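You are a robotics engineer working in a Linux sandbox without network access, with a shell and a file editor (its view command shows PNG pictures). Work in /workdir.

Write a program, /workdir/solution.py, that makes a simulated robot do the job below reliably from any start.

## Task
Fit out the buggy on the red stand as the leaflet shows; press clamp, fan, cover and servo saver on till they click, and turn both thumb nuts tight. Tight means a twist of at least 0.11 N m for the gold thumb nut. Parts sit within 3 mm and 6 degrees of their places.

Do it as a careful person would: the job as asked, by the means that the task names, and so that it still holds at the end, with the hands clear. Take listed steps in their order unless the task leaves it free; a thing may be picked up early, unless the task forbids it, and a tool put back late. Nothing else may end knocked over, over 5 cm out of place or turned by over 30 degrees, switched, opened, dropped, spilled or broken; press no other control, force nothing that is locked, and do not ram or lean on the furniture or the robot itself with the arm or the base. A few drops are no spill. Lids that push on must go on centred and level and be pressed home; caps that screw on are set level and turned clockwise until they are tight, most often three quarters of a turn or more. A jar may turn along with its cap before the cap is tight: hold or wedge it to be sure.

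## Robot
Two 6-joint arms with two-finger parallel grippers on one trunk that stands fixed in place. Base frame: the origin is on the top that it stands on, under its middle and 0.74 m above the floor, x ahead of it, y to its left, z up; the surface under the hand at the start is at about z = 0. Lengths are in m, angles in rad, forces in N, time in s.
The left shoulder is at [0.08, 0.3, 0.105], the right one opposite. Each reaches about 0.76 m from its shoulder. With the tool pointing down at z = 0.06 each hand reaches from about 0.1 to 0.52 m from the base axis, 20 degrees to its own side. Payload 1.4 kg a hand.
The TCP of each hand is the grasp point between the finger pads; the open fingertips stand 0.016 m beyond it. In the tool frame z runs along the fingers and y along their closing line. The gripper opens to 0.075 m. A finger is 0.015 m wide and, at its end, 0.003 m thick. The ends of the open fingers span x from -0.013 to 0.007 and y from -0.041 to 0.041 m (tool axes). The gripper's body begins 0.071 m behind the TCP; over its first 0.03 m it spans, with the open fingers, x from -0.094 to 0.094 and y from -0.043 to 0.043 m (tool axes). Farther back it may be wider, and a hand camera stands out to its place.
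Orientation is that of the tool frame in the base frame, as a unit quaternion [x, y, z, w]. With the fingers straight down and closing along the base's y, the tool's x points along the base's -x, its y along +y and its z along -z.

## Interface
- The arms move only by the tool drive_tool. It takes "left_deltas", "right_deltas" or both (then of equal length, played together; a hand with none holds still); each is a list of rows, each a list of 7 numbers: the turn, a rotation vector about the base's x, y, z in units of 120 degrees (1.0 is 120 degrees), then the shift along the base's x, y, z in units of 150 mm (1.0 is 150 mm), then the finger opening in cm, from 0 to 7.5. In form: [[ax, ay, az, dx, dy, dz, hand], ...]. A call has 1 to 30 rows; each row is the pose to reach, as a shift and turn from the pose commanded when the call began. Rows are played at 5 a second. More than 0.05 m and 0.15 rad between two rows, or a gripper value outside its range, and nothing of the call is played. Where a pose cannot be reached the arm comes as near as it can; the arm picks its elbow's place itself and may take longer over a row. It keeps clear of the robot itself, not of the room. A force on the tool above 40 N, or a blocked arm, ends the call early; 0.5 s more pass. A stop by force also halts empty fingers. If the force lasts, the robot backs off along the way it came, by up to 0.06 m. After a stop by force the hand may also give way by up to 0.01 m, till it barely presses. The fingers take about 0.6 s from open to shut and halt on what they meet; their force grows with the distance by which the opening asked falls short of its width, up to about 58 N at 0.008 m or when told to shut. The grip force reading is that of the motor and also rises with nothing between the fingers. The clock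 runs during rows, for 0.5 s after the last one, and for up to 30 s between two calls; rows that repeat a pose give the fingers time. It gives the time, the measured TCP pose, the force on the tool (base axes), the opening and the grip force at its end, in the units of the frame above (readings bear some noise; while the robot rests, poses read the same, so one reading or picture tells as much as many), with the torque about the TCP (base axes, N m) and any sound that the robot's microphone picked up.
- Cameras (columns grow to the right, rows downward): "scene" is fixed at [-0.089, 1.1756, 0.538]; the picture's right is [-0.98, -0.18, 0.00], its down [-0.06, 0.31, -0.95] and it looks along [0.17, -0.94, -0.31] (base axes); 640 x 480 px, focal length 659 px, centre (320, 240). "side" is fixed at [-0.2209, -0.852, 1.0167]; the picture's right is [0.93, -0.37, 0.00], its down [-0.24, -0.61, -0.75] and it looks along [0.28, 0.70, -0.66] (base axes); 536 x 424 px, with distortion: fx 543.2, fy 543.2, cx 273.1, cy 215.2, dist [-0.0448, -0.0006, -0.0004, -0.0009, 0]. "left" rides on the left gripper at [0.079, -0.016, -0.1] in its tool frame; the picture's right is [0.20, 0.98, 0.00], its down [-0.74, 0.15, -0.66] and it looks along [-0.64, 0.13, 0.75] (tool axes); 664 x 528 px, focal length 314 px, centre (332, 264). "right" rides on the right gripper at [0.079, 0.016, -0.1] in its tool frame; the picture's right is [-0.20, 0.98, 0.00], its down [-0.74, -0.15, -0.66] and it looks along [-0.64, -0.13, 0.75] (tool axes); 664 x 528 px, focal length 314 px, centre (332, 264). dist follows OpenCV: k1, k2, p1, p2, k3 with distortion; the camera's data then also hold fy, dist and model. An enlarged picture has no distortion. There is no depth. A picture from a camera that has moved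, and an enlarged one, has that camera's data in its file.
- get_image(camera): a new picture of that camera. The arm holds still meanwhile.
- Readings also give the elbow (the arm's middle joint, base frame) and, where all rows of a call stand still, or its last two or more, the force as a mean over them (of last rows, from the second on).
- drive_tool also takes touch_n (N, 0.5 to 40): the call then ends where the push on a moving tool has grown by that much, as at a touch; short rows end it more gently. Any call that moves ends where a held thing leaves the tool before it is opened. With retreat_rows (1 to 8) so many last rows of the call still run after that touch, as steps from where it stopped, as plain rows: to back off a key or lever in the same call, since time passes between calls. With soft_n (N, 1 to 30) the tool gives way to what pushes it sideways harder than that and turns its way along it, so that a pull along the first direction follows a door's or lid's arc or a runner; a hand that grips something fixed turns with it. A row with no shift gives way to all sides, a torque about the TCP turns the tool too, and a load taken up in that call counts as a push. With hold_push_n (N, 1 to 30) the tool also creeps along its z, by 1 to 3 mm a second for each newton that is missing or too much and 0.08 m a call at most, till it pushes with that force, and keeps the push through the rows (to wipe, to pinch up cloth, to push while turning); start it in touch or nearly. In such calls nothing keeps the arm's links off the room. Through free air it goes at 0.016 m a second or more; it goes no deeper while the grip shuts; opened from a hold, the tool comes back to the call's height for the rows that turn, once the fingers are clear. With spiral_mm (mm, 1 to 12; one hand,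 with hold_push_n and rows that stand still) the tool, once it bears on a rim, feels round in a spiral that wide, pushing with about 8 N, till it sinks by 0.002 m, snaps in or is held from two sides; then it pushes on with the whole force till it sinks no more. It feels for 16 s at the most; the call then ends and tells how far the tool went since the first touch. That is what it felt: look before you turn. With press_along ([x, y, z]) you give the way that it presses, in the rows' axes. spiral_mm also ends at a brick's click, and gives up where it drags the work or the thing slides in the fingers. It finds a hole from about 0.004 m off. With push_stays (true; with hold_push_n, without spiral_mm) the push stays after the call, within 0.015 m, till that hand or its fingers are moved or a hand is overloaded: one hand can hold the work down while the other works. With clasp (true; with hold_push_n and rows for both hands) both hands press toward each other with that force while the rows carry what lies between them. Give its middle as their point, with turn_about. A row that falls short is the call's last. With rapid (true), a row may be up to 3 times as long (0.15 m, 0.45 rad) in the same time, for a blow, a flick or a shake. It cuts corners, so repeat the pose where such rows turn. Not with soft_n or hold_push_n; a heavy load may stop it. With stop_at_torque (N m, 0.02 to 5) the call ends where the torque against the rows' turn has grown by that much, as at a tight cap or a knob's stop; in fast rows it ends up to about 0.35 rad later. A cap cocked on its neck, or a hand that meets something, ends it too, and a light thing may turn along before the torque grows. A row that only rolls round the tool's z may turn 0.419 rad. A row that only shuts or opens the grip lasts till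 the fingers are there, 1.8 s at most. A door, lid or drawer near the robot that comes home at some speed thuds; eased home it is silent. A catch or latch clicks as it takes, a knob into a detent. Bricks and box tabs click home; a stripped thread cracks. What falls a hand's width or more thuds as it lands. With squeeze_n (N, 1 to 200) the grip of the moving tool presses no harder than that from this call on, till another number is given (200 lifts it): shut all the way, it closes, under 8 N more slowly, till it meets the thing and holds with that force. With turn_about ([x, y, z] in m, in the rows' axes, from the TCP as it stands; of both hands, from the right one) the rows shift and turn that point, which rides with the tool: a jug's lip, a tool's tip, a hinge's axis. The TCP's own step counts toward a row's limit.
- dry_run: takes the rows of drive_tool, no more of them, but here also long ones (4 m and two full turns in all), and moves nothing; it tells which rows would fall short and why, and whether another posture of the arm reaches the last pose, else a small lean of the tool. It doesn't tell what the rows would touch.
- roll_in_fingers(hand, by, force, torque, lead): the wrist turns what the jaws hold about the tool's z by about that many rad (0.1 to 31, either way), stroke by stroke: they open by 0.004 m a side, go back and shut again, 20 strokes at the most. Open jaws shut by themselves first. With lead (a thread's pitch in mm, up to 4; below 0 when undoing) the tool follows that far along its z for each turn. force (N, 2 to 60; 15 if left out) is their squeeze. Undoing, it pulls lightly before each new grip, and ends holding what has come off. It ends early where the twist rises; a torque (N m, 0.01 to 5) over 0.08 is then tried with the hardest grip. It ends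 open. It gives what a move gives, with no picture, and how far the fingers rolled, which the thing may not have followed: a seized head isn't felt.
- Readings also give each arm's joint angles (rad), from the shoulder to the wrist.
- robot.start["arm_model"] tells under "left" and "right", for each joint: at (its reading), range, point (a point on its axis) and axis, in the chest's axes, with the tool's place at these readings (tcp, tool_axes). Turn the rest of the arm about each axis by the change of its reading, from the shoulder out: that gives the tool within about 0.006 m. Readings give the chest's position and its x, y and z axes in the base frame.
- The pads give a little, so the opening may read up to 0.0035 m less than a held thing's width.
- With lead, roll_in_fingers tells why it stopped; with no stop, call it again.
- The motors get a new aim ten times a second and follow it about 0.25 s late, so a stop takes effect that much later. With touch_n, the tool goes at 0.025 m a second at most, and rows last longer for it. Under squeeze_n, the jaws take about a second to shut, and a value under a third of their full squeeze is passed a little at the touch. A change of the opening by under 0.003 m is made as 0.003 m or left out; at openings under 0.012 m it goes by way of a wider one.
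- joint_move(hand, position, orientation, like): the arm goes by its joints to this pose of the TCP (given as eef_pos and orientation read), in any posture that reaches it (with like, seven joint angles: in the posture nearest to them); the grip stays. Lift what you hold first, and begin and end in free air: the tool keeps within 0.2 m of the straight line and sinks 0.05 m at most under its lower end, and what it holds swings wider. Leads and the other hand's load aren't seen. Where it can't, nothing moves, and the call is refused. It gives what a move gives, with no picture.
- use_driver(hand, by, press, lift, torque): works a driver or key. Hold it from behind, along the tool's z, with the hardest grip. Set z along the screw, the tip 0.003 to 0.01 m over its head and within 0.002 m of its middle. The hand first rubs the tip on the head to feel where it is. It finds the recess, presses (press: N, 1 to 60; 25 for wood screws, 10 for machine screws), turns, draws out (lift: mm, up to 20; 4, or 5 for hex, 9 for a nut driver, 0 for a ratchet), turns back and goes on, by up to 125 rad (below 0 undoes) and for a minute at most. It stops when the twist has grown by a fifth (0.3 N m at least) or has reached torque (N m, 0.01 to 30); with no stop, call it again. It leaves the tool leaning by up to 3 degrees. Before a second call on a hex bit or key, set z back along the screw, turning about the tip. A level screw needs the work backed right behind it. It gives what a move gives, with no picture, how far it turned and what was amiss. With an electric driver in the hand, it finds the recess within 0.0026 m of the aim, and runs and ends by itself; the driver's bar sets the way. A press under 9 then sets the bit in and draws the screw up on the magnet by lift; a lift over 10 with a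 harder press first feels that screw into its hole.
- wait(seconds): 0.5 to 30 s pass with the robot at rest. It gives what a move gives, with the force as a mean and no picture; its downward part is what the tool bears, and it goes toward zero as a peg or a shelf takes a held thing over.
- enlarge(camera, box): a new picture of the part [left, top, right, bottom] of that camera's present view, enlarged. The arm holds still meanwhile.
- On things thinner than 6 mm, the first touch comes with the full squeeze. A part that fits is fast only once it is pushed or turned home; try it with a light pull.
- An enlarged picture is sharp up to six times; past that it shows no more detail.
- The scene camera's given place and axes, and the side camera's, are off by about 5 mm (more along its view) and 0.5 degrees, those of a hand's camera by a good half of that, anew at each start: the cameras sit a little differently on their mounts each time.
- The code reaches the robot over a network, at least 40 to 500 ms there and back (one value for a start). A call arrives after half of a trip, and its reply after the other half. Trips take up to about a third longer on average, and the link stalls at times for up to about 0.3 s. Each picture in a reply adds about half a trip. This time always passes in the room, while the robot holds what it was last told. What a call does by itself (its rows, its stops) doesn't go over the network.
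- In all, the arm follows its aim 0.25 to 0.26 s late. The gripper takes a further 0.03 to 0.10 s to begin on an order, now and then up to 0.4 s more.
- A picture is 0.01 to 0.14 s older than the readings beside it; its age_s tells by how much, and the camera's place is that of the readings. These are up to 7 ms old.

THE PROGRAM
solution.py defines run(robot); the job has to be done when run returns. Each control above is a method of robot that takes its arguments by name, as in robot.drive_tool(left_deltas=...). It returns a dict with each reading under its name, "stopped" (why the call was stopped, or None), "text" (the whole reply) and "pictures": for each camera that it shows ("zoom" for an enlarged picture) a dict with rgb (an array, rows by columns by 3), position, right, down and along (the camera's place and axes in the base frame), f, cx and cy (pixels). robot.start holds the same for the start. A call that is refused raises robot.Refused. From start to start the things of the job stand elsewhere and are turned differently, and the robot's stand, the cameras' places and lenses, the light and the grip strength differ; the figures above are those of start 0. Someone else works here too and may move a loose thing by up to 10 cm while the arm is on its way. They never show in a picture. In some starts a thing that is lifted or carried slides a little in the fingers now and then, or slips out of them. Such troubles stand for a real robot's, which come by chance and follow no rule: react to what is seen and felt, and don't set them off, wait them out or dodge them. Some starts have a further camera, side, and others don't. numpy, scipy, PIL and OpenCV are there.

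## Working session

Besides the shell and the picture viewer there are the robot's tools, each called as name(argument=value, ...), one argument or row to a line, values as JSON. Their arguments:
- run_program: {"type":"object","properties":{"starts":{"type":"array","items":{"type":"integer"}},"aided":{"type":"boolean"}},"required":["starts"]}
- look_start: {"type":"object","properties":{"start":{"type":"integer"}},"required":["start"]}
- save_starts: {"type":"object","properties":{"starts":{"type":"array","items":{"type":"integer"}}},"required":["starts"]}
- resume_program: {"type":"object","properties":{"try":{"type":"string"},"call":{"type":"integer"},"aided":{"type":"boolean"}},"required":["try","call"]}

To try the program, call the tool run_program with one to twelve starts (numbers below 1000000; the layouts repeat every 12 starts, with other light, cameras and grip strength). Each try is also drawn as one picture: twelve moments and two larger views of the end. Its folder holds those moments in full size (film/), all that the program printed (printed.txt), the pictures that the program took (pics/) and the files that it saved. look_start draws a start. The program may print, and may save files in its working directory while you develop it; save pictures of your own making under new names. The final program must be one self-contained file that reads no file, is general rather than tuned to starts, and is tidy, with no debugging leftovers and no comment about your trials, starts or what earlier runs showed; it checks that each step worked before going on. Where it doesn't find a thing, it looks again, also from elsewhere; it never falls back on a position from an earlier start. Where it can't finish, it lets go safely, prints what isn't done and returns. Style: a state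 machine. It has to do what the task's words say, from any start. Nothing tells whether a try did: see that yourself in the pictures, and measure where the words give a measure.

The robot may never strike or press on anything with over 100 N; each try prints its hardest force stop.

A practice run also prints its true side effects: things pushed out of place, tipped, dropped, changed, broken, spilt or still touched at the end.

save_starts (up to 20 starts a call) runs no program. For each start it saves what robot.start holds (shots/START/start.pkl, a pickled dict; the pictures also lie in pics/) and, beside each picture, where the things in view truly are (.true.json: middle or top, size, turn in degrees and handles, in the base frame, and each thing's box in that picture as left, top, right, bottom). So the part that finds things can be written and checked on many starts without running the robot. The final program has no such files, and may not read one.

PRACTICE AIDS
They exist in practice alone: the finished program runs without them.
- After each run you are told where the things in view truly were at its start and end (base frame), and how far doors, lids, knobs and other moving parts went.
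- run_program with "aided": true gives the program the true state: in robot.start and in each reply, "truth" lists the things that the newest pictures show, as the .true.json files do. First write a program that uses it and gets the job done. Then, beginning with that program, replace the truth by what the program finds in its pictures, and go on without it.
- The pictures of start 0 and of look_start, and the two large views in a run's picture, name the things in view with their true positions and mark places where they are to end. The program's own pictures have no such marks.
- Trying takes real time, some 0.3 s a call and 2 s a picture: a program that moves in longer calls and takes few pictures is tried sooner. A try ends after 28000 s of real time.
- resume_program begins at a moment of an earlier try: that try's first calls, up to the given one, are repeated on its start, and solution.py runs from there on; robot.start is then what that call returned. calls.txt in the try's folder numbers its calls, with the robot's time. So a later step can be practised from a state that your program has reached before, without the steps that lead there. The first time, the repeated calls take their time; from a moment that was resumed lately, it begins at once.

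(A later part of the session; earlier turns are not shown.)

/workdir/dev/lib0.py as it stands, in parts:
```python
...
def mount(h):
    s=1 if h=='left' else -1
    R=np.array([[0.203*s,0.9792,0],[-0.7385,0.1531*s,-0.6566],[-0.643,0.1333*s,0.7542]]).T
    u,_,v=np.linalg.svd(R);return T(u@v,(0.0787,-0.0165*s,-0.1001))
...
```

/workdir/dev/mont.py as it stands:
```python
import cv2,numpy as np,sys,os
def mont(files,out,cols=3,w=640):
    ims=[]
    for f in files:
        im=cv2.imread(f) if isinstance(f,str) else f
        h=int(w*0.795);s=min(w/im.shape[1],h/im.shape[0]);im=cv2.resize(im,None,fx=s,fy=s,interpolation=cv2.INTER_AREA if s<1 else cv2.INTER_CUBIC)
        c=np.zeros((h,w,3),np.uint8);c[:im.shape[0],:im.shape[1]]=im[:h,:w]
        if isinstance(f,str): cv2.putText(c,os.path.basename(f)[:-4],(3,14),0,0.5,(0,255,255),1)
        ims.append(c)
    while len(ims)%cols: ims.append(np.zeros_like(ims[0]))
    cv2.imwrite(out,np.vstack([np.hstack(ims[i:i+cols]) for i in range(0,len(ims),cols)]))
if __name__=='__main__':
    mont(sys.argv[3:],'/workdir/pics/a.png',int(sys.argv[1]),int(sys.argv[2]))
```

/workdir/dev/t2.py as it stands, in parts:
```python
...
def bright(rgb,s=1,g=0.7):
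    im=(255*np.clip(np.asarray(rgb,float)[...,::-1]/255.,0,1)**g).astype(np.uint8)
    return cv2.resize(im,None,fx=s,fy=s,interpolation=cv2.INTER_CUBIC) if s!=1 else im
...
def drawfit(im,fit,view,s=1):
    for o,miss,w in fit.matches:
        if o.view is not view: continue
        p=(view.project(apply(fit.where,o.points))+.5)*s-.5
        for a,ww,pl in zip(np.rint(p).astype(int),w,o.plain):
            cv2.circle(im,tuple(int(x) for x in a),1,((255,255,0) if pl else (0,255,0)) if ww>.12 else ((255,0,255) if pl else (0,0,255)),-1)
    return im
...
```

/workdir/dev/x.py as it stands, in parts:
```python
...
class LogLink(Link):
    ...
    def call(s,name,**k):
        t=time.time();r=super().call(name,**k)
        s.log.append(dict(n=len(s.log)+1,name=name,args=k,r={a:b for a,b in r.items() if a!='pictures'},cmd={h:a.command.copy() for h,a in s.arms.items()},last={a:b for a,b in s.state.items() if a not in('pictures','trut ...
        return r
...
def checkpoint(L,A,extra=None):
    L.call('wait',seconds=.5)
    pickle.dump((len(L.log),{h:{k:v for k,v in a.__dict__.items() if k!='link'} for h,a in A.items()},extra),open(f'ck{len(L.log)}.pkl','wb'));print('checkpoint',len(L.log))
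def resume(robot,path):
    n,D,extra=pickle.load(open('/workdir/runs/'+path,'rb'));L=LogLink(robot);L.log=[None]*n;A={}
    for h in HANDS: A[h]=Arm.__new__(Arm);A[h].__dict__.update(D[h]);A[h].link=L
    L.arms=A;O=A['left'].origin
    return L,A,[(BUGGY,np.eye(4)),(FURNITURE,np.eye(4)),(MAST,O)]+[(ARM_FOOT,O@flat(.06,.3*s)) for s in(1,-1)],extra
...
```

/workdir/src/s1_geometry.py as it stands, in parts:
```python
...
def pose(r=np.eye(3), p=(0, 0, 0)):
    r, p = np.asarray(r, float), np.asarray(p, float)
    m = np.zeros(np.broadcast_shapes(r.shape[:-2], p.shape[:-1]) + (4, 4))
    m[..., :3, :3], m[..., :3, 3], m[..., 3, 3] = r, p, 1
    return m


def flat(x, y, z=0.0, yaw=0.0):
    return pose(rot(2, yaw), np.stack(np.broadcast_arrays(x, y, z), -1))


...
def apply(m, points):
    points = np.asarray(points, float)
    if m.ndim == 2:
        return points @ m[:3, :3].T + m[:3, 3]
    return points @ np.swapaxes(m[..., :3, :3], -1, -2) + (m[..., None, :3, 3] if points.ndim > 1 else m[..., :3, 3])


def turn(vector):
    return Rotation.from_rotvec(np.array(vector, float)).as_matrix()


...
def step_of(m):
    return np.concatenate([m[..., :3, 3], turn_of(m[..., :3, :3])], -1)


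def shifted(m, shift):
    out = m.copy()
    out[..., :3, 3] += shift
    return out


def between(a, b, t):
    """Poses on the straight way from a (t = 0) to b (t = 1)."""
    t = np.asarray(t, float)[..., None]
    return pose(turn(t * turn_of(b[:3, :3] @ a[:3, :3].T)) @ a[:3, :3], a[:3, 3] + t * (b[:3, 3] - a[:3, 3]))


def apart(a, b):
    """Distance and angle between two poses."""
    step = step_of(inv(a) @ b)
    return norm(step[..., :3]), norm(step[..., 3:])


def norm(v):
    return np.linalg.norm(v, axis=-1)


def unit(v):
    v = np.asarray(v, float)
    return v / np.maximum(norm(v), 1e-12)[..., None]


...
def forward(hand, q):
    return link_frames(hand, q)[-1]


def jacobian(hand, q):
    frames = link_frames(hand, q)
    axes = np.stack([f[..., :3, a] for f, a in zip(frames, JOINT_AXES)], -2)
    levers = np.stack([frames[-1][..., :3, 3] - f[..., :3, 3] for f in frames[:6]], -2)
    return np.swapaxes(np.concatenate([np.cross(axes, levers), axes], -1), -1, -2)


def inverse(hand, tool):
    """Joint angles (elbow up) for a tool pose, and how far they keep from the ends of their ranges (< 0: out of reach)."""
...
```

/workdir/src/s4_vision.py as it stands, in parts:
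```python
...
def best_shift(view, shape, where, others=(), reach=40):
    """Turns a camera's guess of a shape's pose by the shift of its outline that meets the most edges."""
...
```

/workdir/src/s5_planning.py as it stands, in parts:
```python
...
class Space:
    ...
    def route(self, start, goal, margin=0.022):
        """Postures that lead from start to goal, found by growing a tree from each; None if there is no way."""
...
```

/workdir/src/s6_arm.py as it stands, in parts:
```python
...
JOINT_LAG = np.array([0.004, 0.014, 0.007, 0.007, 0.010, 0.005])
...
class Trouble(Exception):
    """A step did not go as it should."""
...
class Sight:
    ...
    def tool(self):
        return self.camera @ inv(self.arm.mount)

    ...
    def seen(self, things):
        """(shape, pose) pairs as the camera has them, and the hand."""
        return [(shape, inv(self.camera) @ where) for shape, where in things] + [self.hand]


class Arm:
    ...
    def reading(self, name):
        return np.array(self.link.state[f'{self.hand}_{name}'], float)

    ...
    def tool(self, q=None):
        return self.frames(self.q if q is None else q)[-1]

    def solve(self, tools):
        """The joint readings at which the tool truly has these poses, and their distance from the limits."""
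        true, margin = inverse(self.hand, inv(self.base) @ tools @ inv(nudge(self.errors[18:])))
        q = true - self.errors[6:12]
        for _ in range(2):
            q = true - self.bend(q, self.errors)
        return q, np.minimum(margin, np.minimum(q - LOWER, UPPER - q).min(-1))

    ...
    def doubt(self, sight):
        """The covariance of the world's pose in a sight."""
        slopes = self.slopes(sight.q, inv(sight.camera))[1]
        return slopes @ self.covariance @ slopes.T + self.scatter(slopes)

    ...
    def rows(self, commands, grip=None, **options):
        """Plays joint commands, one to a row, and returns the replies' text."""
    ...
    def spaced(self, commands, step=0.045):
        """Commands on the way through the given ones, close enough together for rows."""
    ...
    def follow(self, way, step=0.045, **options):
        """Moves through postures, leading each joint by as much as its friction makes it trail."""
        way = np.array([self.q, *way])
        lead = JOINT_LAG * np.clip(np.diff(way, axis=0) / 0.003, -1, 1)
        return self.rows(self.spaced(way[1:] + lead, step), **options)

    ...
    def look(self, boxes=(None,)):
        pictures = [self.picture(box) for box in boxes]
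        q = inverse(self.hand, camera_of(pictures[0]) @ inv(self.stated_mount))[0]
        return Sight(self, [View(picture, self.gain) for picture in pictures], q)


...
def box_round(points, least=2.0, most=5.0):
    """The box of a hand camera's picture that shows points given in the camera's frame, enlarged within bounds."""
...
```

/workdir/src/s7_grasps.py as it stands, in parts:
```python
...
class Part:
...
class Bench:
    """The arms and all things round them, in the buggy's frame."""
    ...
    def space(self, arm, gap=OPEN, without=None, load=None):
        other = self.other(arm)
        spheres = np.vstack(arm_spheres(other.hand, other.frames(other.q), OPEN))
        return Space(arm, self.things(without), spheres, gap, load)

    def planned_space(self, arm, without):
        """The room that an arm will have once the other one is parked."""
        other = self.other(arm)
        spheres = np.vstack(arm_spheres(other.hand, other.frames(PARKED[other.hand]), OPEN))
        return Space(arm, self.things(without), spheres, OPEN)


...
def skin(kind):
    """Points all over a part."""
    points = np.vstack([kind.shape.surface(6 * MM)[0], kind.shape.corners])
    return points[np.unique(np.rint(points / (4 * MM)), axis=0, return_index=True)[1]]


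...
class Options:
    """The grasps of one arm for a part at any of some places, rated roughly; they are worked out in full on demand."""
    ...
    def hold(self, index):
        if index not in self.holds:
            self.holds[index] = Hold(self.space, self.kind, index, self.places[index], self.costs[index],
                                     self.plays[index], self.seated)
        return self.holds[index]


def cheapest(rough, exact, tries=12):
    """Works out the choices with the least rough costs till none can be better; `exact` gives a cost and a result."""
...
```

```bash
cd /workdir; (OMP_NUM_THREADS=1 python3 dev/g1.py "range(12)" > dev/g1.txt 2>&1 &) 
cat > dev/y.py <<'E'
"""experimental handling"""
from x import *
from s7_grasps import *
STIFF=np.array([80,80,80,10,10,10.])
LEVER=np.array([.35,.35,.3,.25,.18,.06])
def cmd(a): return inverse(a.hand,a.command)[0]
def travel(b,a,tool,gap,without=None,load=None,margin=.02):
    w=b.space(a,gap,without,load).route(a.q,a.solve(tool)[0],margin)
    if w is None: raise Trouble('no route')
    a.follow(w[1:],grip=gap if load is None else None)
def glide(a,tools,step=.012,**k):
    t=a.tool();pts=[]
    for n in tools:
        d,r=apart(t,n);pts+=list(between(t,n,np.linspace(0,1,int(max(d/step,r/.07))+2)[1:]));t=n
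    way=np.array([a.q,*a.solve(np.array(pts))[0]]);lead=[];last=np.clip(cmd(a)-a.q-a.sag,-JOINT_LAG,JOINT_LAG)
    for d in np.diff(way,axis=0):
        last=np.clip(last+d*4,-JOINT_LAG,JOINT_LAG);lead.append(last)
    return a.rows(a.spaced(way[1:]+np.array(lead)*.9+a.sag),**k)
def settle(a,tool,tol=.0006,n=4,ztol=None):
    g=a.solve(tool)[0]
    for it in range(n+1):
        e=a.tool()[:3,3]-tool[:3,3]
        if norm(e[:2])<tol and abs(e[2])<(ztol or 2*tol) and apart(a.tool(),tool)[1]<.012 or it==n: return e,it
        q=a.q;s=np.sign(g-q);c0=cmd(a);use=np.abs(g-q)*LEVER>.0003
        c=np.where(use,g+a.sag+s*JOINT_LAG*.85,c0)
        pre=np.where(use,q+a.sag+s*JOINT_LAG*.6,c0)
        a.rows([pre,(pre+c)/2,c]);q1=a.q;mv=(q1-q)*s>.001
        a.sag=np.where(use,np.where(mv,.6*a.sag+.4*(c-q1-s*JOINT_LAG*.85),a.sag+s*.0015),a.sag)
def pushed(a,tool,F,at=None,M=(0,0,0)):
    q=a.solve(tool)[0];p=tool[:3,3] if at is None else at
    w=np.r_[F,np.cross(p-tool[:3,3],F)+M]
    J=jacobian(a.hand,q+a.errors[6:12])
    return q+a.sag+J.T@w/STIFF
def shot(a,pts,least=1.5,most=4): return box_round(apply(inv(a.tool()@a.mount),pts),least,most)
def padded(kind,where,pad=.012):
    s=kind.shape;return apply(where,np.array(list(itertools.product(*zip(s.low-pad,s.high+pad)))))
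def inspect(b,a,p,f=None,tag=''):
    s=a.look([shot(a,padded(p.kind,p.where))]);g=inv(s.camera)@p.where;o=s.seen([t for t in b.things(p) if t[0].exact])
    w=best_shift(s.views[0],p.kind.shape,g,o,reach=s.views[0].f*.04)[0]
    R=np.kron(np.eye(2),p.where[:3,:3].T);C=R@np.diag(np.square([.005,.005,.0012,.006,.006,.1]))@R.T
    fit=Fit(s.views,p.kind.shape,g,C,o,(s.views[0].f*.015,8,5),start=w)
    new=s.camera@fit.where;print(tag,'inspect',p.kind.name,round(fit.score,2),(step_of(inv(p.where)@new)*1000).round(1),file=f,flush=True)
    if f: cv2.imwrite(f'fit{len(a.link.log)}.jpg',drawfit(bright(s.views[0].rgb),fit,s.views[0]))
    return new
def in_hand(b,a,p,held,f=None,s=None):
    s=s or a.look([shot(a,padded(p.kind,a.tool()@held))]);g=inv(a.mount)@held;o=s.seen([(BUGGY,np.eye(4))])
    R=np.kron(np.eye(2),held[:3,:3].T);C=R@np.diag(np.square([.002,.0004,.0012,.01,.04,.02]))@R.T
    fit=Fit(s.views[-1:],p.kind.shape,g,C,o,(s.views[-1].f*.02,8,5))
    new=a.mount@fit.where;print('in hand',round(fit.score,2),(step_of(new@inv(held))*1000).round(1),'gap',a.gap,file=f,flush=True)
    if f: cv2.imwrite(f'fit{len(a.link.log)}.jpg',drawfit(bright(s.views[-1].rgb),fit,s.views[-1]))
    return new
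def pick(b,p,h,f=None):
    a=h.arm;way=[shifted(h.tool,o) for o in h.open_way];a.sag=np.zeros(6)
    travel(b,a,way[-1],h.gap)
    new=inspect(b,a,p,f);fix=new@inv(p.where);p.where=new
    way=[fix@w for w in way];tool=fix@h.tool
    glide(a,way[::-1]+[shifted(tool,unit(h.open_way[0])*.006)]);settle(a,shifted(tool,unit(h.open_way[0])*.006),.001,2)
    glide(a,[tool],.003);e=settle(a,tool,.0012,2)
    T=a.tool();a.hold(3,grip=0);held=inv(T)@p.where;held[1,3]=(inv(h.grasp))[1,3]
    print('grip',e,a.gap,a.reading('gripper_force'),a.reading('force'),file=f,flush=True)
    glide(a,[shifted(tool,o) for o in h.loaded_way]);return held
def believed(b,a,p,held,seat,f=None):
    """the buggy's pose as the arm believes it, and the part in the hand"""
    s=a.look([None,shot(a,np.vstack([padded(p.kind,seat),padded(p.kind,a.tool()@held)]))])
    held=in_hand(b,a,p,held,f,s);g=inv(s.camera);o=s.seen([t.thing for t in b.parts if t.seat is not None])+[(p.kind.shape,inv(a.mount)@held)]
    fit=Fit(s.views,BUGGY,g,a.doubt(s)*4,o,(20,10,5));B=s.camera@fit.where
    print('buggy',round(fit.score,2),(step_of(inv(seat)@B@seat)*1000).round(1),file=f,flush=True)
    if f: cv2.imwrite(f'fit{len(a.link.log)}b.jpg',drawfit(bright(s.views[-1].rgb),fit,s.views[-1]))
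    return B,held
def plan(b,a,p,seat):
    sp=b.planned_space(a,p);pk=Options(sp,p.kind,p.where[None]);put=Options(sp,p.kind,seat@(p.kind.alike if p.kind is not NUT else p.kind.alike[::3]),True)
    return cheapest(pk.costs+put.costs,lambda k:(pk.hold(k).cost+put.hold(k).cost,(pk.hold(k),put.hold(k))))
def off(a,held,seat): return (step_of(inv(seat)@a.tool()@held)*1000).round(1)
def restore(robot,path):
    L,A,things,parts=resume(robot,path);b=Bench(A);K={k.name:k for k in KIT}
    for n,w,*s in parts: b.parts.append(Part(K[n],w));b.parts[-1].seat=s[0] if s else None
    for a in A.values(): a.__dict__.setdefault('sag',np.zeros(6))
    return L,A,b,{p.kind:p for p in b.parts}
def save(L,A,b): checkpoint(L,A,[(p.kind.name,p.where,p.seat) for p in b.parts])
E
cat > solution.py <<'E'
import sys; sys.path.insert(0,'/workdir/dev')
from y import *
def run(robot):
    L,A,b,P=restore(robot,'010_start7/ck20.pkl');f=open('out.txt','w');rng=np.random.default_rng(1);a=A['left']
    try:
        p=P[CONTROLLER];c,(h1,h2)=plan(b,a,p,CONTROLLER.seats[0]);print('cost',c,file=f)
        held=pick(b,p,h1,f);held=in_hand(b,a,p,held,f)
        travel(b,a,shifted(h2.tool,h2.loaded_way[-1]),h1.width,p,apply(held,skin(p.kind)))
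        seat=h2.where.copy();seat[2,3]=p.kind.seats[0][2,3];k=p.kind
        def at(dx,dy,dz,B=np.eye(4),tilt=np.eye(4)): return B@shifted(seat,(dx*MM,dy*MM,dz*MM))@tilt@inv(held)
        glide(a,[at(0,0,12)]);B,held=believed(b,a,p,held,seat,f);S=B@seat
        for t in range(5):
            glide(a,[at(0,0,7,B)]);e=settle(a,at(0,0,7,B),.0005);o=off(a,held,S)
            glide(a,[at(0,0,-2,B)],.003);print('direct',e[1],o,off(a,held,S),a.reading('force'),file=f,flush=True)
            glide(a,[at(0,0,12,B)],.005)
        for t in range(6):
            d=2*np.array([np.cos(t*1.1),np.sin(t*1.1)])
            glide(a,[at(*d,7,B)]);settle(a,at(*d,7,B),.0007);glide(a,[at(*d,3,B)],.003);o=off(a,held,S);res=[]
            for A_ in (1,2,3,4,5):
                T=a.tool();c0=(T@held)[:3,3]
                a.rows(a.spaced([pushed(a,T,np.array([A_*np.cos(u),A_*np.sin(u),-2.5]),c0) for u in np.arange(9)*np.pi/4]))
                res.append(off(a,held,S)[:3])
                if res[-1][2]<2: break
            print('circle',o,np.array(res).tolist(),a.reading('force'),file=f,flush=True)
            glide(a,[shifted(a.tool(),Z*.008),at(0,0,12,B)],.005)
        B,held=believed(b,a,p,held,seat,f);S=B@seat
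        for t in range(6):
            d=1.3*np.array([np.cos(t*1.1),np.sin(t*1.1)]);u=unit(np.array([1.,1,0]));uw=seat[:3,:3]@u;corner=np.array([.017,.017,0])
            tilt=pose(p=corner)@pose(turn(np.cross(Z,u)*5*DEG))@pose(p=-corner);d=d-2.8*uw[:2]
            glide(a,[at(*d,7,B,tilt)]);settle(a,at(*d,7,B,tilt),.0009);glide(a,[at(*d,1.5,B,tilt)],.003);o=off(a,held,S@tilt)
            T=a.tool();c0=apply(T@held,corner)
            a.rows(a.spaced([pushed(a,T,uw*v-Z*1.,c0) for v in (1,2,3,4,4)]));o1=off(a,held,S@tilt)
            a.rows(a.spaced([pushed(a,between(at(0,0,1,B,tilt),at(0,0,0,B),v),uw*2-Z*(1+3*v),c0) for v in (0,.3,.6,1,1)]))
            print('tilt',o,o1,off(a,held,S),a.reading('force'),file=f,flush=True)
            glide(a,[shifted(a.tool(),Z*.008),at(0,0,12,B)],.005)
        B,held=believed(b,a,p,held,seat,f);S=B@seat
        glide(a,[at(1.5,1.5,7,B)]);settle(a,at(1.5,1.5,7,B),.0007);glide(a,[at(1.5,1.5,3,B)],.003);o=off(a,held,S)
        t=a.hold(3,hold_push_n=6,spiral_mm=5,press_along=[0,0,-1]);print('spiral',o,off(a,held,S),t,file=f)
        print((cmd(a)-a.q)*1000,file=f);a.hold(2);print((cmd(a)-a.q)*1000,a.reading('force'),file=f)
        a.hold(3,grip=h2.gap);glide(a,[shifted(a.tool(),Z*.04)]);a.look()
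    finally: L.save()
E
```

```text
(no output)
```

resume_program(
  try="010_start7",
  call=20,
  aided=true,
)

```text
start 7: the program ran to its end; ended at 297 s after 152 calls; force stops 0; side effects: none; picture: runs/011_start7/film.png
truly, at the start (base frame, m): silver buggy motor middle [0.359, 0.091, 0.018], turned 157.0 degrees; orange speed controller middle [0.081, 0.531, 0.012], turned 8.0 degrees; purple receiver middle [0.217, 0.322, 0.008], turned 81.0 degrees; red banded servo middle [0.454, 0.617, 0.021], turned -88.0 degrees; long stick pack middle [0.204, 0.087, 0.012], turned 1.0 degrees; blue battery strap middle [0.365, 0.015, 0.007], turned -6.0 degrees; red finned motor clamp middle [0.509, 0.189, 0.013], turned 132.0 degrees; black cooling fan middle [0.453, 0.311, 0.006], turned 99.0 degrees; clear receiver cover middle [0.554, 0.563, 0.01], turned 123.0 degrees; white servo saver middle [0.384, 0.179, 0.006], turned -169.0 degrees; gold thumb nut middle [0.287, 0.453, 0.006], turned -101.0 degrees; gold thumb nut middle [0.45, 0.227, 0.006], turned 0.0 degrees; buggy chassis middle [0.32, 0.304, 0.076], turned -90.0 degrees; brown spares carton left top flap middle [0.414, -0.285, 0.008], turned to 0.0 degrees (shut 90.0, open 0.0); brown spares carton front top flap middle [0.418, -0.315, 0.002], turned to 0.0 degrees (shut 90.0, open 0.0); brown spares carton left wall middle [0.332, -0.285, 0.008], turned to 2.0 degrees (shut 90.0, open 0.0)
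truly, at the end (base frame, m): silver buggy motor middle [0.359, 0.091, 0.018], turned 157.0 degrees; orange speed controller middle [0.353, 0.278, 0.055], turned -90.0 degrees; purple receiver middle [0.217, 0.322, 0.008], turned 81.0 degrees; red banded servo middle [0.454, 0.617, 0.021], turned -88.0 degrees; long stick pack middle [0.204, 0.087, 0.012], turned 1.0 degrees; blue battery strap middle [0.365, 0.015, 0.007], turned -6.0 degrees; red finned motor clamp middle [0.509, 0.189, 0.013], turned 132.0 degrees; black cooling fan middle [0.453, 0.311, 0.006], turned 99.0 degrees; clear receiver cover middle [0.554, 0.563, 0.01], turned 123.0 degrees; white servo saver middle [0.384, 0.179, 0.006], turned -169.0 degrees; gold thumb nut middle [0.287, 0.453, 0.006], turned -101.0 degrees; gold thumb nut middle [0.45, 0.227, 0.006], turned 0.0 degrees; buggy chassis middle [0.32, 0.304, 0.076], turned -90.0 degrees; rear right buggy wheel middle [0.408, 0.165, 0.062], turned to 0.0 degrees (shut 0.0, open 360.0); front right buggy wheel middle [0.407, 0.425, 0.062], turned to 0.0 degrees (shut 0.0, open 360.0); rear left buggy wheel middle [0.234, 0.165, 0.062], turned to 0.0 degrees (shut 0.0, open 360.0)
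truly, parts that move: brown spares carton left top flap turns from 90 (shut) to 0 (open) degrees: 0 at the start, 0 to 0 on the way, 0 at the end; brown spares carton front top flap turns from 90 (shut) to 0 (open) degrees: 0 at the start, 0 to 0 on the way, 0 at the end; brown spares carton left wall turns from 90 (shut) to 0 (open) degrees: 2 at the start, 2 to 2 on the way, 2 at the end; rear right buggy wheel turns from 0 (shut) to 360 (open) degrees: -0 at the start, -0 to -0 on the way, 0 at the end; front right buggy wheel turns from 0 (shut) to 360 (open) degrees: -0 at the start, -0 to -0 on the way, 0 at the end; rear left buggy wheel turns from 0 (shut) to 360 (open) degrees: -0 at the start, -0 to -0 on the way, 0 at the end; front left buggy wheel turns from 0 (shut) to 360 (open) degrees: -0 at the start, -0 to -0 on the way, -0 at the end; brown spares carton back bottom flap turns from 90 (shut) to 0 (open) degrees: 0 at the start, 0 to 0 on the way, 0 at the end
```

```bash
cd /workdir; cat runs/011_start7/out.txt | sed 's/  */ /g'; ls runs/011_start7; cat > dev/m.py <<'E'
import sys,glob,cv2
sys.path.insert(0,'/workdir/dev')
from mont import mont
n=int(sys.argv[1]);fs=sys.argv[2:];ims=[]
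for f in fs:
    im=cv2.imread(f);cv2.putText(im,f.split('/')[-1][:24],(5,22),0,.7,(0,255,255),2);ims.append(im)
mont(ims,'/workdir/pics/a.png',n,min(664,1920//n))
E
python3 dev/m.py 3 $(ls -v runs/011_start7/fit*.jpg | head -6); cat dev/g1.txt | grep -E "layout|l pick  inf.*r pick  inf"
```

```text
cost 0.0
 inspect speed controller 0.83 [ 2.6 -0.8 -1.9 6.1 -2.9 -7.5]
grip (array([-0.0005, -0.001 , 0.0002]), 1) 0.0333 52.8 [0.8 0. 0.4]
in hand 0.82 [ 0.1 0.4 -2.8 4.5 -0.1 10.6] gap 0.0333
in hand 0.82 [ 0.6 -0.4 -1.1 -9. 0.6 -4.5] gap 0.0333
buggy 0.87 [ 0.6 1.1 -0.3 -2. 1.6 5.1]
direct 4 [-0.6 0.3 6.3 4.2 2.1 -0.4] [ 0.5 -0.8 1.9 -4.6 -4.1 1.4] [ 0.9 -1.4 4.6]
direct 4 [ 2.5 0.1 8.3 -1. -10.7 4.9] [ 2.7 -0.9 5.2 0.3 -14.8 0.4] [-0.6 -0.9 5.8]
direct 3 [ 0.2 -0.2 6.6 0.4 -2. -3.8] [ 0.2 0.3 5.3 0.3 -3. 5.2] [ 1.2 -1.2 8.2]
direct 0 [ 0.3 -0.3 7.9 0.4 -1.7 -1.8] [-0.4 1. 5.1 3.4 1.9 0.5] [ 0.5 -0.6 8.1]
direct 4 [-1. 0.7 6.2 1.9 4.5 -1.6] [0.1 0.5 5.3 1.1 0.6 0.4] [ 0.4 -1. 7.7]
circle [2.5 0.6 5.5 1.2 0.7 2.6] [[3.2, 0.8, 5.6], [2.3, 3.9, 5.5], [2.3, 4.8, 5.6], [2.8, 3.0, 5.6], [35.0, -3.8, 9.4]] [-2.2 -0.1 -1.3]
circle [0.9 2.9 5.3 4.3 2.4 2. ] [[0.5, 4.3, 5.6], [4.5, 5.0, 5.9], [19.1, 5.3, 7.2], [41.7, 0.2, 10.1], [69.5, -6.5, 17.9]] [-2.5 0.3 -1.6]
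circle [-1.1 2.1 5.3 1.4 -0.2 1.7] [[-0.5, 3.5, 5.7], [-0.2, 5.2, 5.5], [2.6, 5.5, 5.7], [22.3, 3.9, 7.2], [51.5, -2.2, 11.9]] [ 0.4 0.1 -0.3]
circle [-2.3 0.2 5.9 3.8 1.9 -1.7] [[-2.0, 0.4, 5.9], [1.7, 1.0, 5.6], [2.4, 3.5, 5.6], [25.6, -1.6, 7.2], [53.4, -5.7, 11.3]] [ 1. -1.3 -0.2]
circle [-0.1 -2.8 4.2 -1.5 -4.7 -2.6] [[0.9, -3.2, 2.8], [1.3, -2.1, 2.4], [1.7, -2.6, 2.3], [2.4, -1.9, 2.2], [2.9, -2.4, 2.3]] [-5.2 -0.3 0.3]
circle [ 1. -1.6 3.5 -1.1 -0.5 0.6] [[1.5, -1.7, 2.1], [1.4, -1.1, 2.3], [1.9, -0.9, 2.2], [2.5, -1.4, 2.5], [2.9, -1.4, 2.5]] [-6.1 -0.2 0.3]
in hand 0.81 [-0. 0. 0.1 -4.8 -1.5 -7.1] gap 0.0333
buggy 0.85 [0.1 1.4 0.2 1.8 6.4 5. ]
tilt [ 0.2 -1.8 1.5 2.3 -2.7 -2.5] [ 2.5 -0.1 1.5 7.6 -10.9 -0.4] [ 2. -1.2 1.7 -18.2 0.5 -2.4] [ 1.8 -1. 5.3]
tilt [-0.9 -1.2 3.3 -3.3 -3.3 0.5] [ 2.8 0.2 3.9 2.9 -18. 1. ] [ 2. -1.3 2. -14.7 6.6 -1.9] [ 0.3 -0.8 5.3]
tilt [-1.8 -1. 4.1 0.5 -5.3 5.1] [ 3.4 0.8 5. 8.6 -27.1 5.7] [ 3.8 1.5 4.8 -8.4 -8.2 0.4] [ 1.9 -0.8 7.4]
tilt [-2.8 -1.4 2.4 0.8 -1.4 3.4] [ 2.2 -0.2 3. 5.5 -21.7 -1.2] [ 2.1 -1.9 2.1 -19.5 2.8 -4.8] [ 1.2 -1.4 6. ]
tilt [-4. -3.5 2.2 -2.2 2.8 0.7] [ 2.5 -0.2 3.1 11.5 -22.8 2.4] [ 2.1 -0.7 2. -15.9 1. 1.9] [ 0.4 -1.5 6.5]
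tilt [-2. -3.4 2.5 0.6 5.8 -0.7] [ 2.3 -0.3 3.2 9.4 -11.2 3.3] [ 2. -1.3 2. -23.9 7.7 -1.2] [-0.1 -1.8 5.1]
in hand 0.76 [ 0. -0. -0. -2.2 2. -2.7] gap 0.0333
buggy 0.89 [-0.1 -0.4 0.2 1.1 5.6 0.4]
spiral [ 1.2 1.7 5.3 1. 0.4 -3.7] [ 2.4 -1.5 1.6 29.6 3.1 5.5] clock: 292.7
left_eef_pos: [0.356, 0.2758, 0.0664]
left_orientation: [0.715, 0.698, 0.0, -0.032]
left_force: [-4.4, 1.5, 7.0]
left_mean force: [-0.9, -0.07, 6.68]
left_wrist_torque: [-0.08, -0.12, -0.01]
left_opening: 0.0333
left_gripper_force: 53.5
left_joint angles: [0.246, 0.192, 0.0, 1.859, 1.145, 1.604, -1.347]
left_elbow: [0.128, 0.2831, 0.364]
right_eef_pos: [0.221, -0.5066, 0.3842]
right_orientation: [0.386, 0.797, -0.207, 0.416]
right_force: [0.6, -0.9, -0.4]
right_mean force: [0.02, -0.03, 0.01]
right_wrist_torque: [0.0, -0.02, 0.02]
right_opening: 0.0751
right_gripper_force: 0.0
right_joint angles: [-0.904, -0.318, 0.0, 1.204, 1.288, 1.578, -0.005]
right_elbow: [0.021, -0.251, 0.3559]
left joints allow a turn about the tool's z of: [0.698, -3.665]
the left tool went since the first touch: [0.0008, -0.0035, -0.003]
chest position: [-0.0001, 0.0, 0.1051]
chest axes: [[1.0, 0.0, 0.0001], [0.0, 1.0, 0.0001], [-0.0001, -0.0001, 1.0]]
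[ 24.0234 -19.0886 11.9015 -3.4601 16.6525 28.1546]
[ 23.8082 -19.091 11.8762 -3.4811 16.7712 28.1513] [-4.4 1.1 6.3]
calls.txt
film
film.png
fit123.jpg
fit123b.jpg
fit161.jpg
fit161b.jpg
fit22.jpg
fit28.jpg
fit32.jpg
fit32b.jpg
log.pkl
out.txt
pics
printed.txt
solution.py
layout 0
  receiver  | l pick  inf  0d put  0.0 both  inf | r pick  inf  0d put  0.3 both  inf 0.5s
layout 1
layout 2
  fan       | l pick  inf  0d put  0.0 both  inf | r pick  inf  0d put  0.1 both  inf 1.2s
  pack      | l pick  inf  0d put  0.0 both  inf | r pick  inf  0d put  0.1 both  inf 0.8s
layout 3
  clamp     | l pick  inf  0d put  1.2 both  inf | r pick  inf  0d put  1.1 both  inf 0.5s
  speed co  | l pick  inf  0d put  0.1 both  inf | r pick  inf  0d put  0.2 both  inf 0.6s
layout 4
  pack      | l pick  inf  0d put  0.0 both  inf | r pick  inf  0d put  0.1 both  inf 3.5s
  thumb nu  | l pick  inf  0d put  0.0 both  inf | r pick  inf  0d put  0.0 both  inf 18.9s
```

View /workdir/pics/a.png

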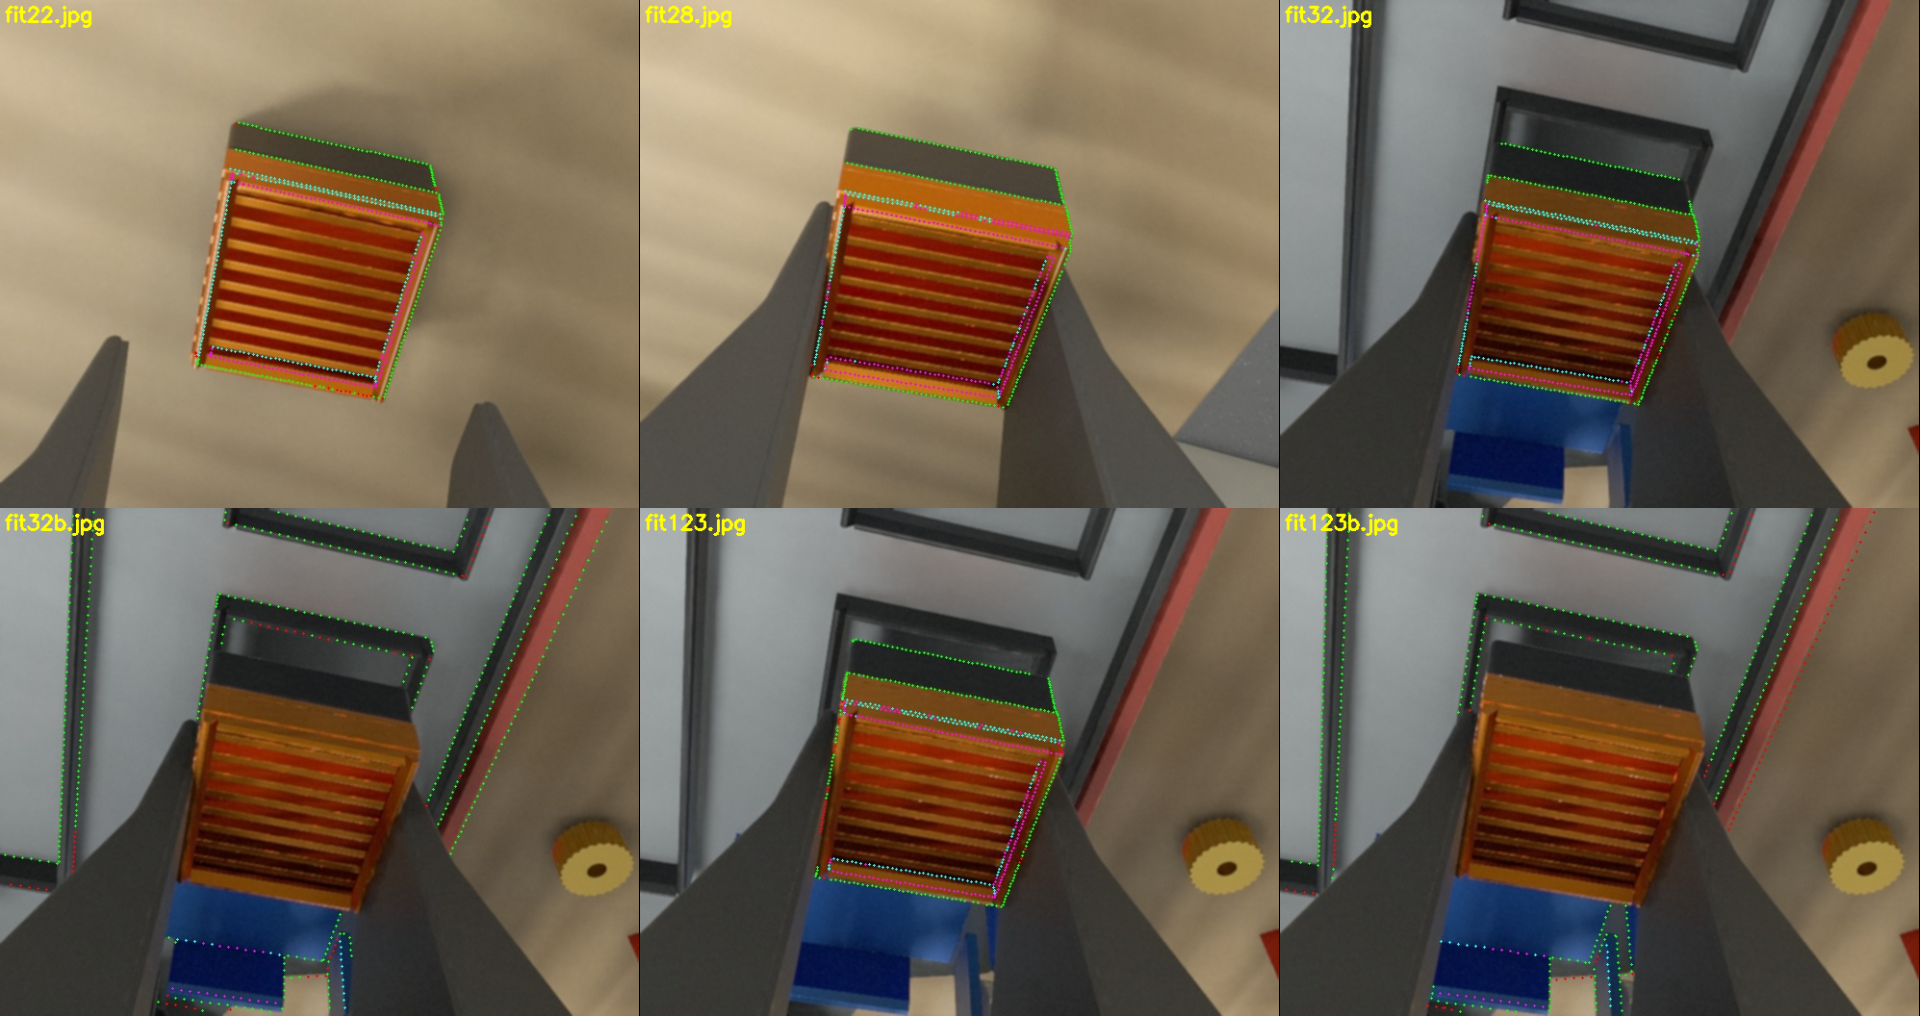

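```bash
cd /workdir; cat >> dev/y.py <<'E'
def resync(a,q=None):
    T=forward(a.hand,a.q if q is None else q)
    r=a.link.call('joint_move',hand=a.hand,position=T[:3,3].tolist(),orientation=Rotation.from_matrix(T[:3,:3]).as_quat().tolist(),like=a.reading('joint angles').tolist());a.command=T;return r
E
cat > solution.py <<'E'
import sys; sys.path.insert(0,'/workdir/dev')
from y import *
def run(robot):
    L,A,b,P=restore(robot,'010_start7/ck20.pkl');f=open('out.txt','w');rng=np.random.default_rng(1);a=A['left']
    try:
        p=P[CONTROLLER];c,(h1,h2)=plan(b,a,p,CONTROLLER.seats[0]);print('cost',c,file=f)
        held=pick(b,p,h1,f)
        travel(b,a,shifted(h2.tool,h2.loaded_way[-1]),h1.width,p,apply(held,skin(p.kind)))
        seat=h2.where.copy();seat[2,3]=p.kind.seats[0][2,3];k=p.kind
        def at(dx,dy,dz,B=np.eye(4),tilt=np.eye(4)): return B@shifted(seat,(dx*MM,dy*MM,dz*MM))@tilt@inv(held)
        glide(a,[at(0,0,12)]);B,held=believed(b,a,p,held,seat,f);S=B@seat
        for t in range(8):
            d=(1.5+t%2*1.3)*np.array([np.cos(t*.9),np.sin(t*.9)]);tw=flat(0,0,0,rng.normal()*.01)
            glide(a,[at(*d,7,B,tw)]);settle(a,at(*d,7,B,tw),.001,2);glide(a,[at(*d,3,B,tw)],.003);o=off(a,held,S);t0=L.state['clock'];t1=time.time()
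            tx=a.hold(2,hold_push_n=4,spiral_mm=5,press_along=[0,0,-1]);print('spiral',o,off(a,held,S),a.reading('force'),round(L.state['clock']-t0,1),round(time.time()-t1,1),[l for l in tx.split('\n') if 'went' in l or ':' not in l],file=f,flush=True)
            t0=L.state['clock'];resync(a);print('   resync',off(a,held,S),a.reading('force'),((cmd(a)-a.q)*1000).round(0),round(L.state['clock']-t0,1),file=f)
            glide(a,[shifted(a.tool(),Z*.008),at(0,0,12,B)],.005)
        B,held=believed(b,a,p,held,seat,f);S=B@seat
        for t in range(8):
            d=(1.5+t%2*1.3)*np.array([np.cos(t*.9),np.sin(t*.9)]);tw=flat(0,0,0,rng.normal()*.01)
            glide(a,[at(*d,7,B,tw)]);settle(a,at(*d,7,B,tw),.001,2);glide(a,[at(*d,3,B,tw)],.003);o=off(a,held,S);res=[]
            T=a.tool();c0=(T@held)[:3,3]
            for A_ in np.arange(1,3.1,.3):
                a.rows(a.spaced([pushed(a,T,np.array([(A_+.3*u/6.28)*np.cos(u),(A_+.3*u/6.28)*np.sin(u),-4]),c0,(0,0,.1*np.sin(2.5*u))) for u in np.arange(1,13)*np.pi/6]))
                res.append(off(a,held,S)[:3])
                if res[-1][2]<o[2]-2.2: break
            a.rows([pushed(a,T,-Z*3,c0)]*2)
            print('circle',o,np.array(res).tolist(),a.reading('force'),file=f,flush=True)
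            glide(a,[shifted(a.tool(),Z*.008),at(0,0,12,B)],.005)
    finally: L.save()
E
```

```text
(no output)
```

resume_program(
  try="010_start7",
  call=20,
)

```text
start 7: the program ran to its end; ended at 484 s after 160 calls; force stops 0; side effects: buggy esc is still touched; picture: runs/012_start7/film.png
truly, at the start (base frame, m): silver buggy motor middle [0.359, 0.091, 0.018], turned 157.0 degrees; orange speed controller middle [0.081, 0.531, 0.012], turned 8.0 degrees; purple receiver middle [0.217, 0.322, 0.008], turned 81.0 degrees; red banded servo middle [0.454, 0.617, 0.021], turned -88.0 degrees; long stick pack middle [0.204, 0.087, 0.012], turned 1.0 degrees; blue battery strap middle [0.365, 0.015, 0.007], turned -6.0 degrees; red finned motor clamp middle [0.509, 0.189, 0.013], turned 132.0 degrees; black cooling fan middle [0.453, 0.311, 0.006], turned 99.0 degrees; clear receiver cover middle [0.554, 0.563, 0.01], turned 123.0 degrees; white servo saver middle [0.384, 0.179, 0.006], turned -169.0 degrees; gold thumb nut middle [0.287, 0.453, 0.006], turned -101.0 degrees; gold thumb nut middle [0.45, 0.227, 0.006], turned 0.0 degrees; buggy chassis middle [0.32, 0.304, 0.076], turned -90.0 degrees; brown spares carton left top flap middle [0.414, -0.285, 0.008], turned to 0.0 degrees (shut 90.0, open 0.0); brown spares carton front top flap middle [0.418, -0.315, 0.002], turned to 0.0 degrees (shut 90.0, open 0.0); brown spares carton left wall middle [0.332, -0.285, 0.008], turned to 2.0 degrees (shut 90.0, open 0.0)
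truly, at the end (base frame, m): silver buggy motor middle [0.359, 0.091, 0.018], turned 157.0 degrees; orange speed controller middle [0.351, 0.28, 0.065], turned -90.0 degrees; purple receiver middle [0.217, 0.322, 0.008], turned 81.0 degrees; red banded servo middle [0.454, 0.617, 0.021], turned -88.0 degrees; long stick pack middle [0.204, 0.087, 0.012], turned 1.0 degrees; blue battery strap middle [0.365, 0.015, 0.007], turned -6.0 degrees; red finned motor clamp middle [0.509, 0.189, 0.013], turned 132.0 degrees; black cooling fan middle [0.453, 0.311, 0.006], turned 99.0 degrees; clear receiver cover middle [0.554, 0.563, 0.01], turned 123.0 degrees; white servo saver middle [0.384, 0.179, 0.006], turned -169.0 degrees; gold thumb nut middle [0.287, 0.453, 0.006], turned -101.0 degrees; gold thumb nut middle [0.45, 0.227, 0.006], turned 0.0 degrees; buggy chassis middle [0.32, 0.304, 0.076], turned -90.0 degrees; rear right buggy wheel middle [0.407, 0.165, 0.062], turned to 0.0 degrees (shut 0.0, open 360.0); front right buggy wheel middle [0.407, 0.425, 0.062], turned to 0.0 degrees (shut 0.0, open 360.0); rear left buggy wheel middle [0.233, 0.165, 0.062], turned to 0.0 degrees (shut 0.0, open 360.0)
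truly, parts that move: brown spares carton left top flap turns from 90 (shut) to 0 (open) degrees: 0 at the start, 0 to 0 on the way, 0 at the end; brown spares carton front top flap turns from 90 (shut) to 0 (open) degrees: 0 at the start, 0 to 0 on the way, 0 at the end; brown spares carton left wall turns from 90 (shut) to 0 (open) degrees: 2 at the start, 2 to 2 on the way, 2 at the end; rear left buggy wheel turns from 0 (shut) to 360 (open) degrees: -0 at the start, -0 to -0 on the way, 0 at the end; front left buggy wheel turns from 0 (shut) to 360 (open) degrees: -0 at the start, -0 to -0 on the way, -0 at the end; rear right buggy wheel turns from 0 (shut) to 360 (open) degrees: -0 at the start, -0 to -0 on the way, 0 at the end; front right buggy wheel turns from 0 (shut) to 360 (open) degrees: -0 at the start, -0 to -0 on the way, 0 at the end; brown spares carton back bottom flap turns from 90 (shut) to 0 (open) degrees: 0 at the start, 0 to 0 on the way, 0 at the end
```

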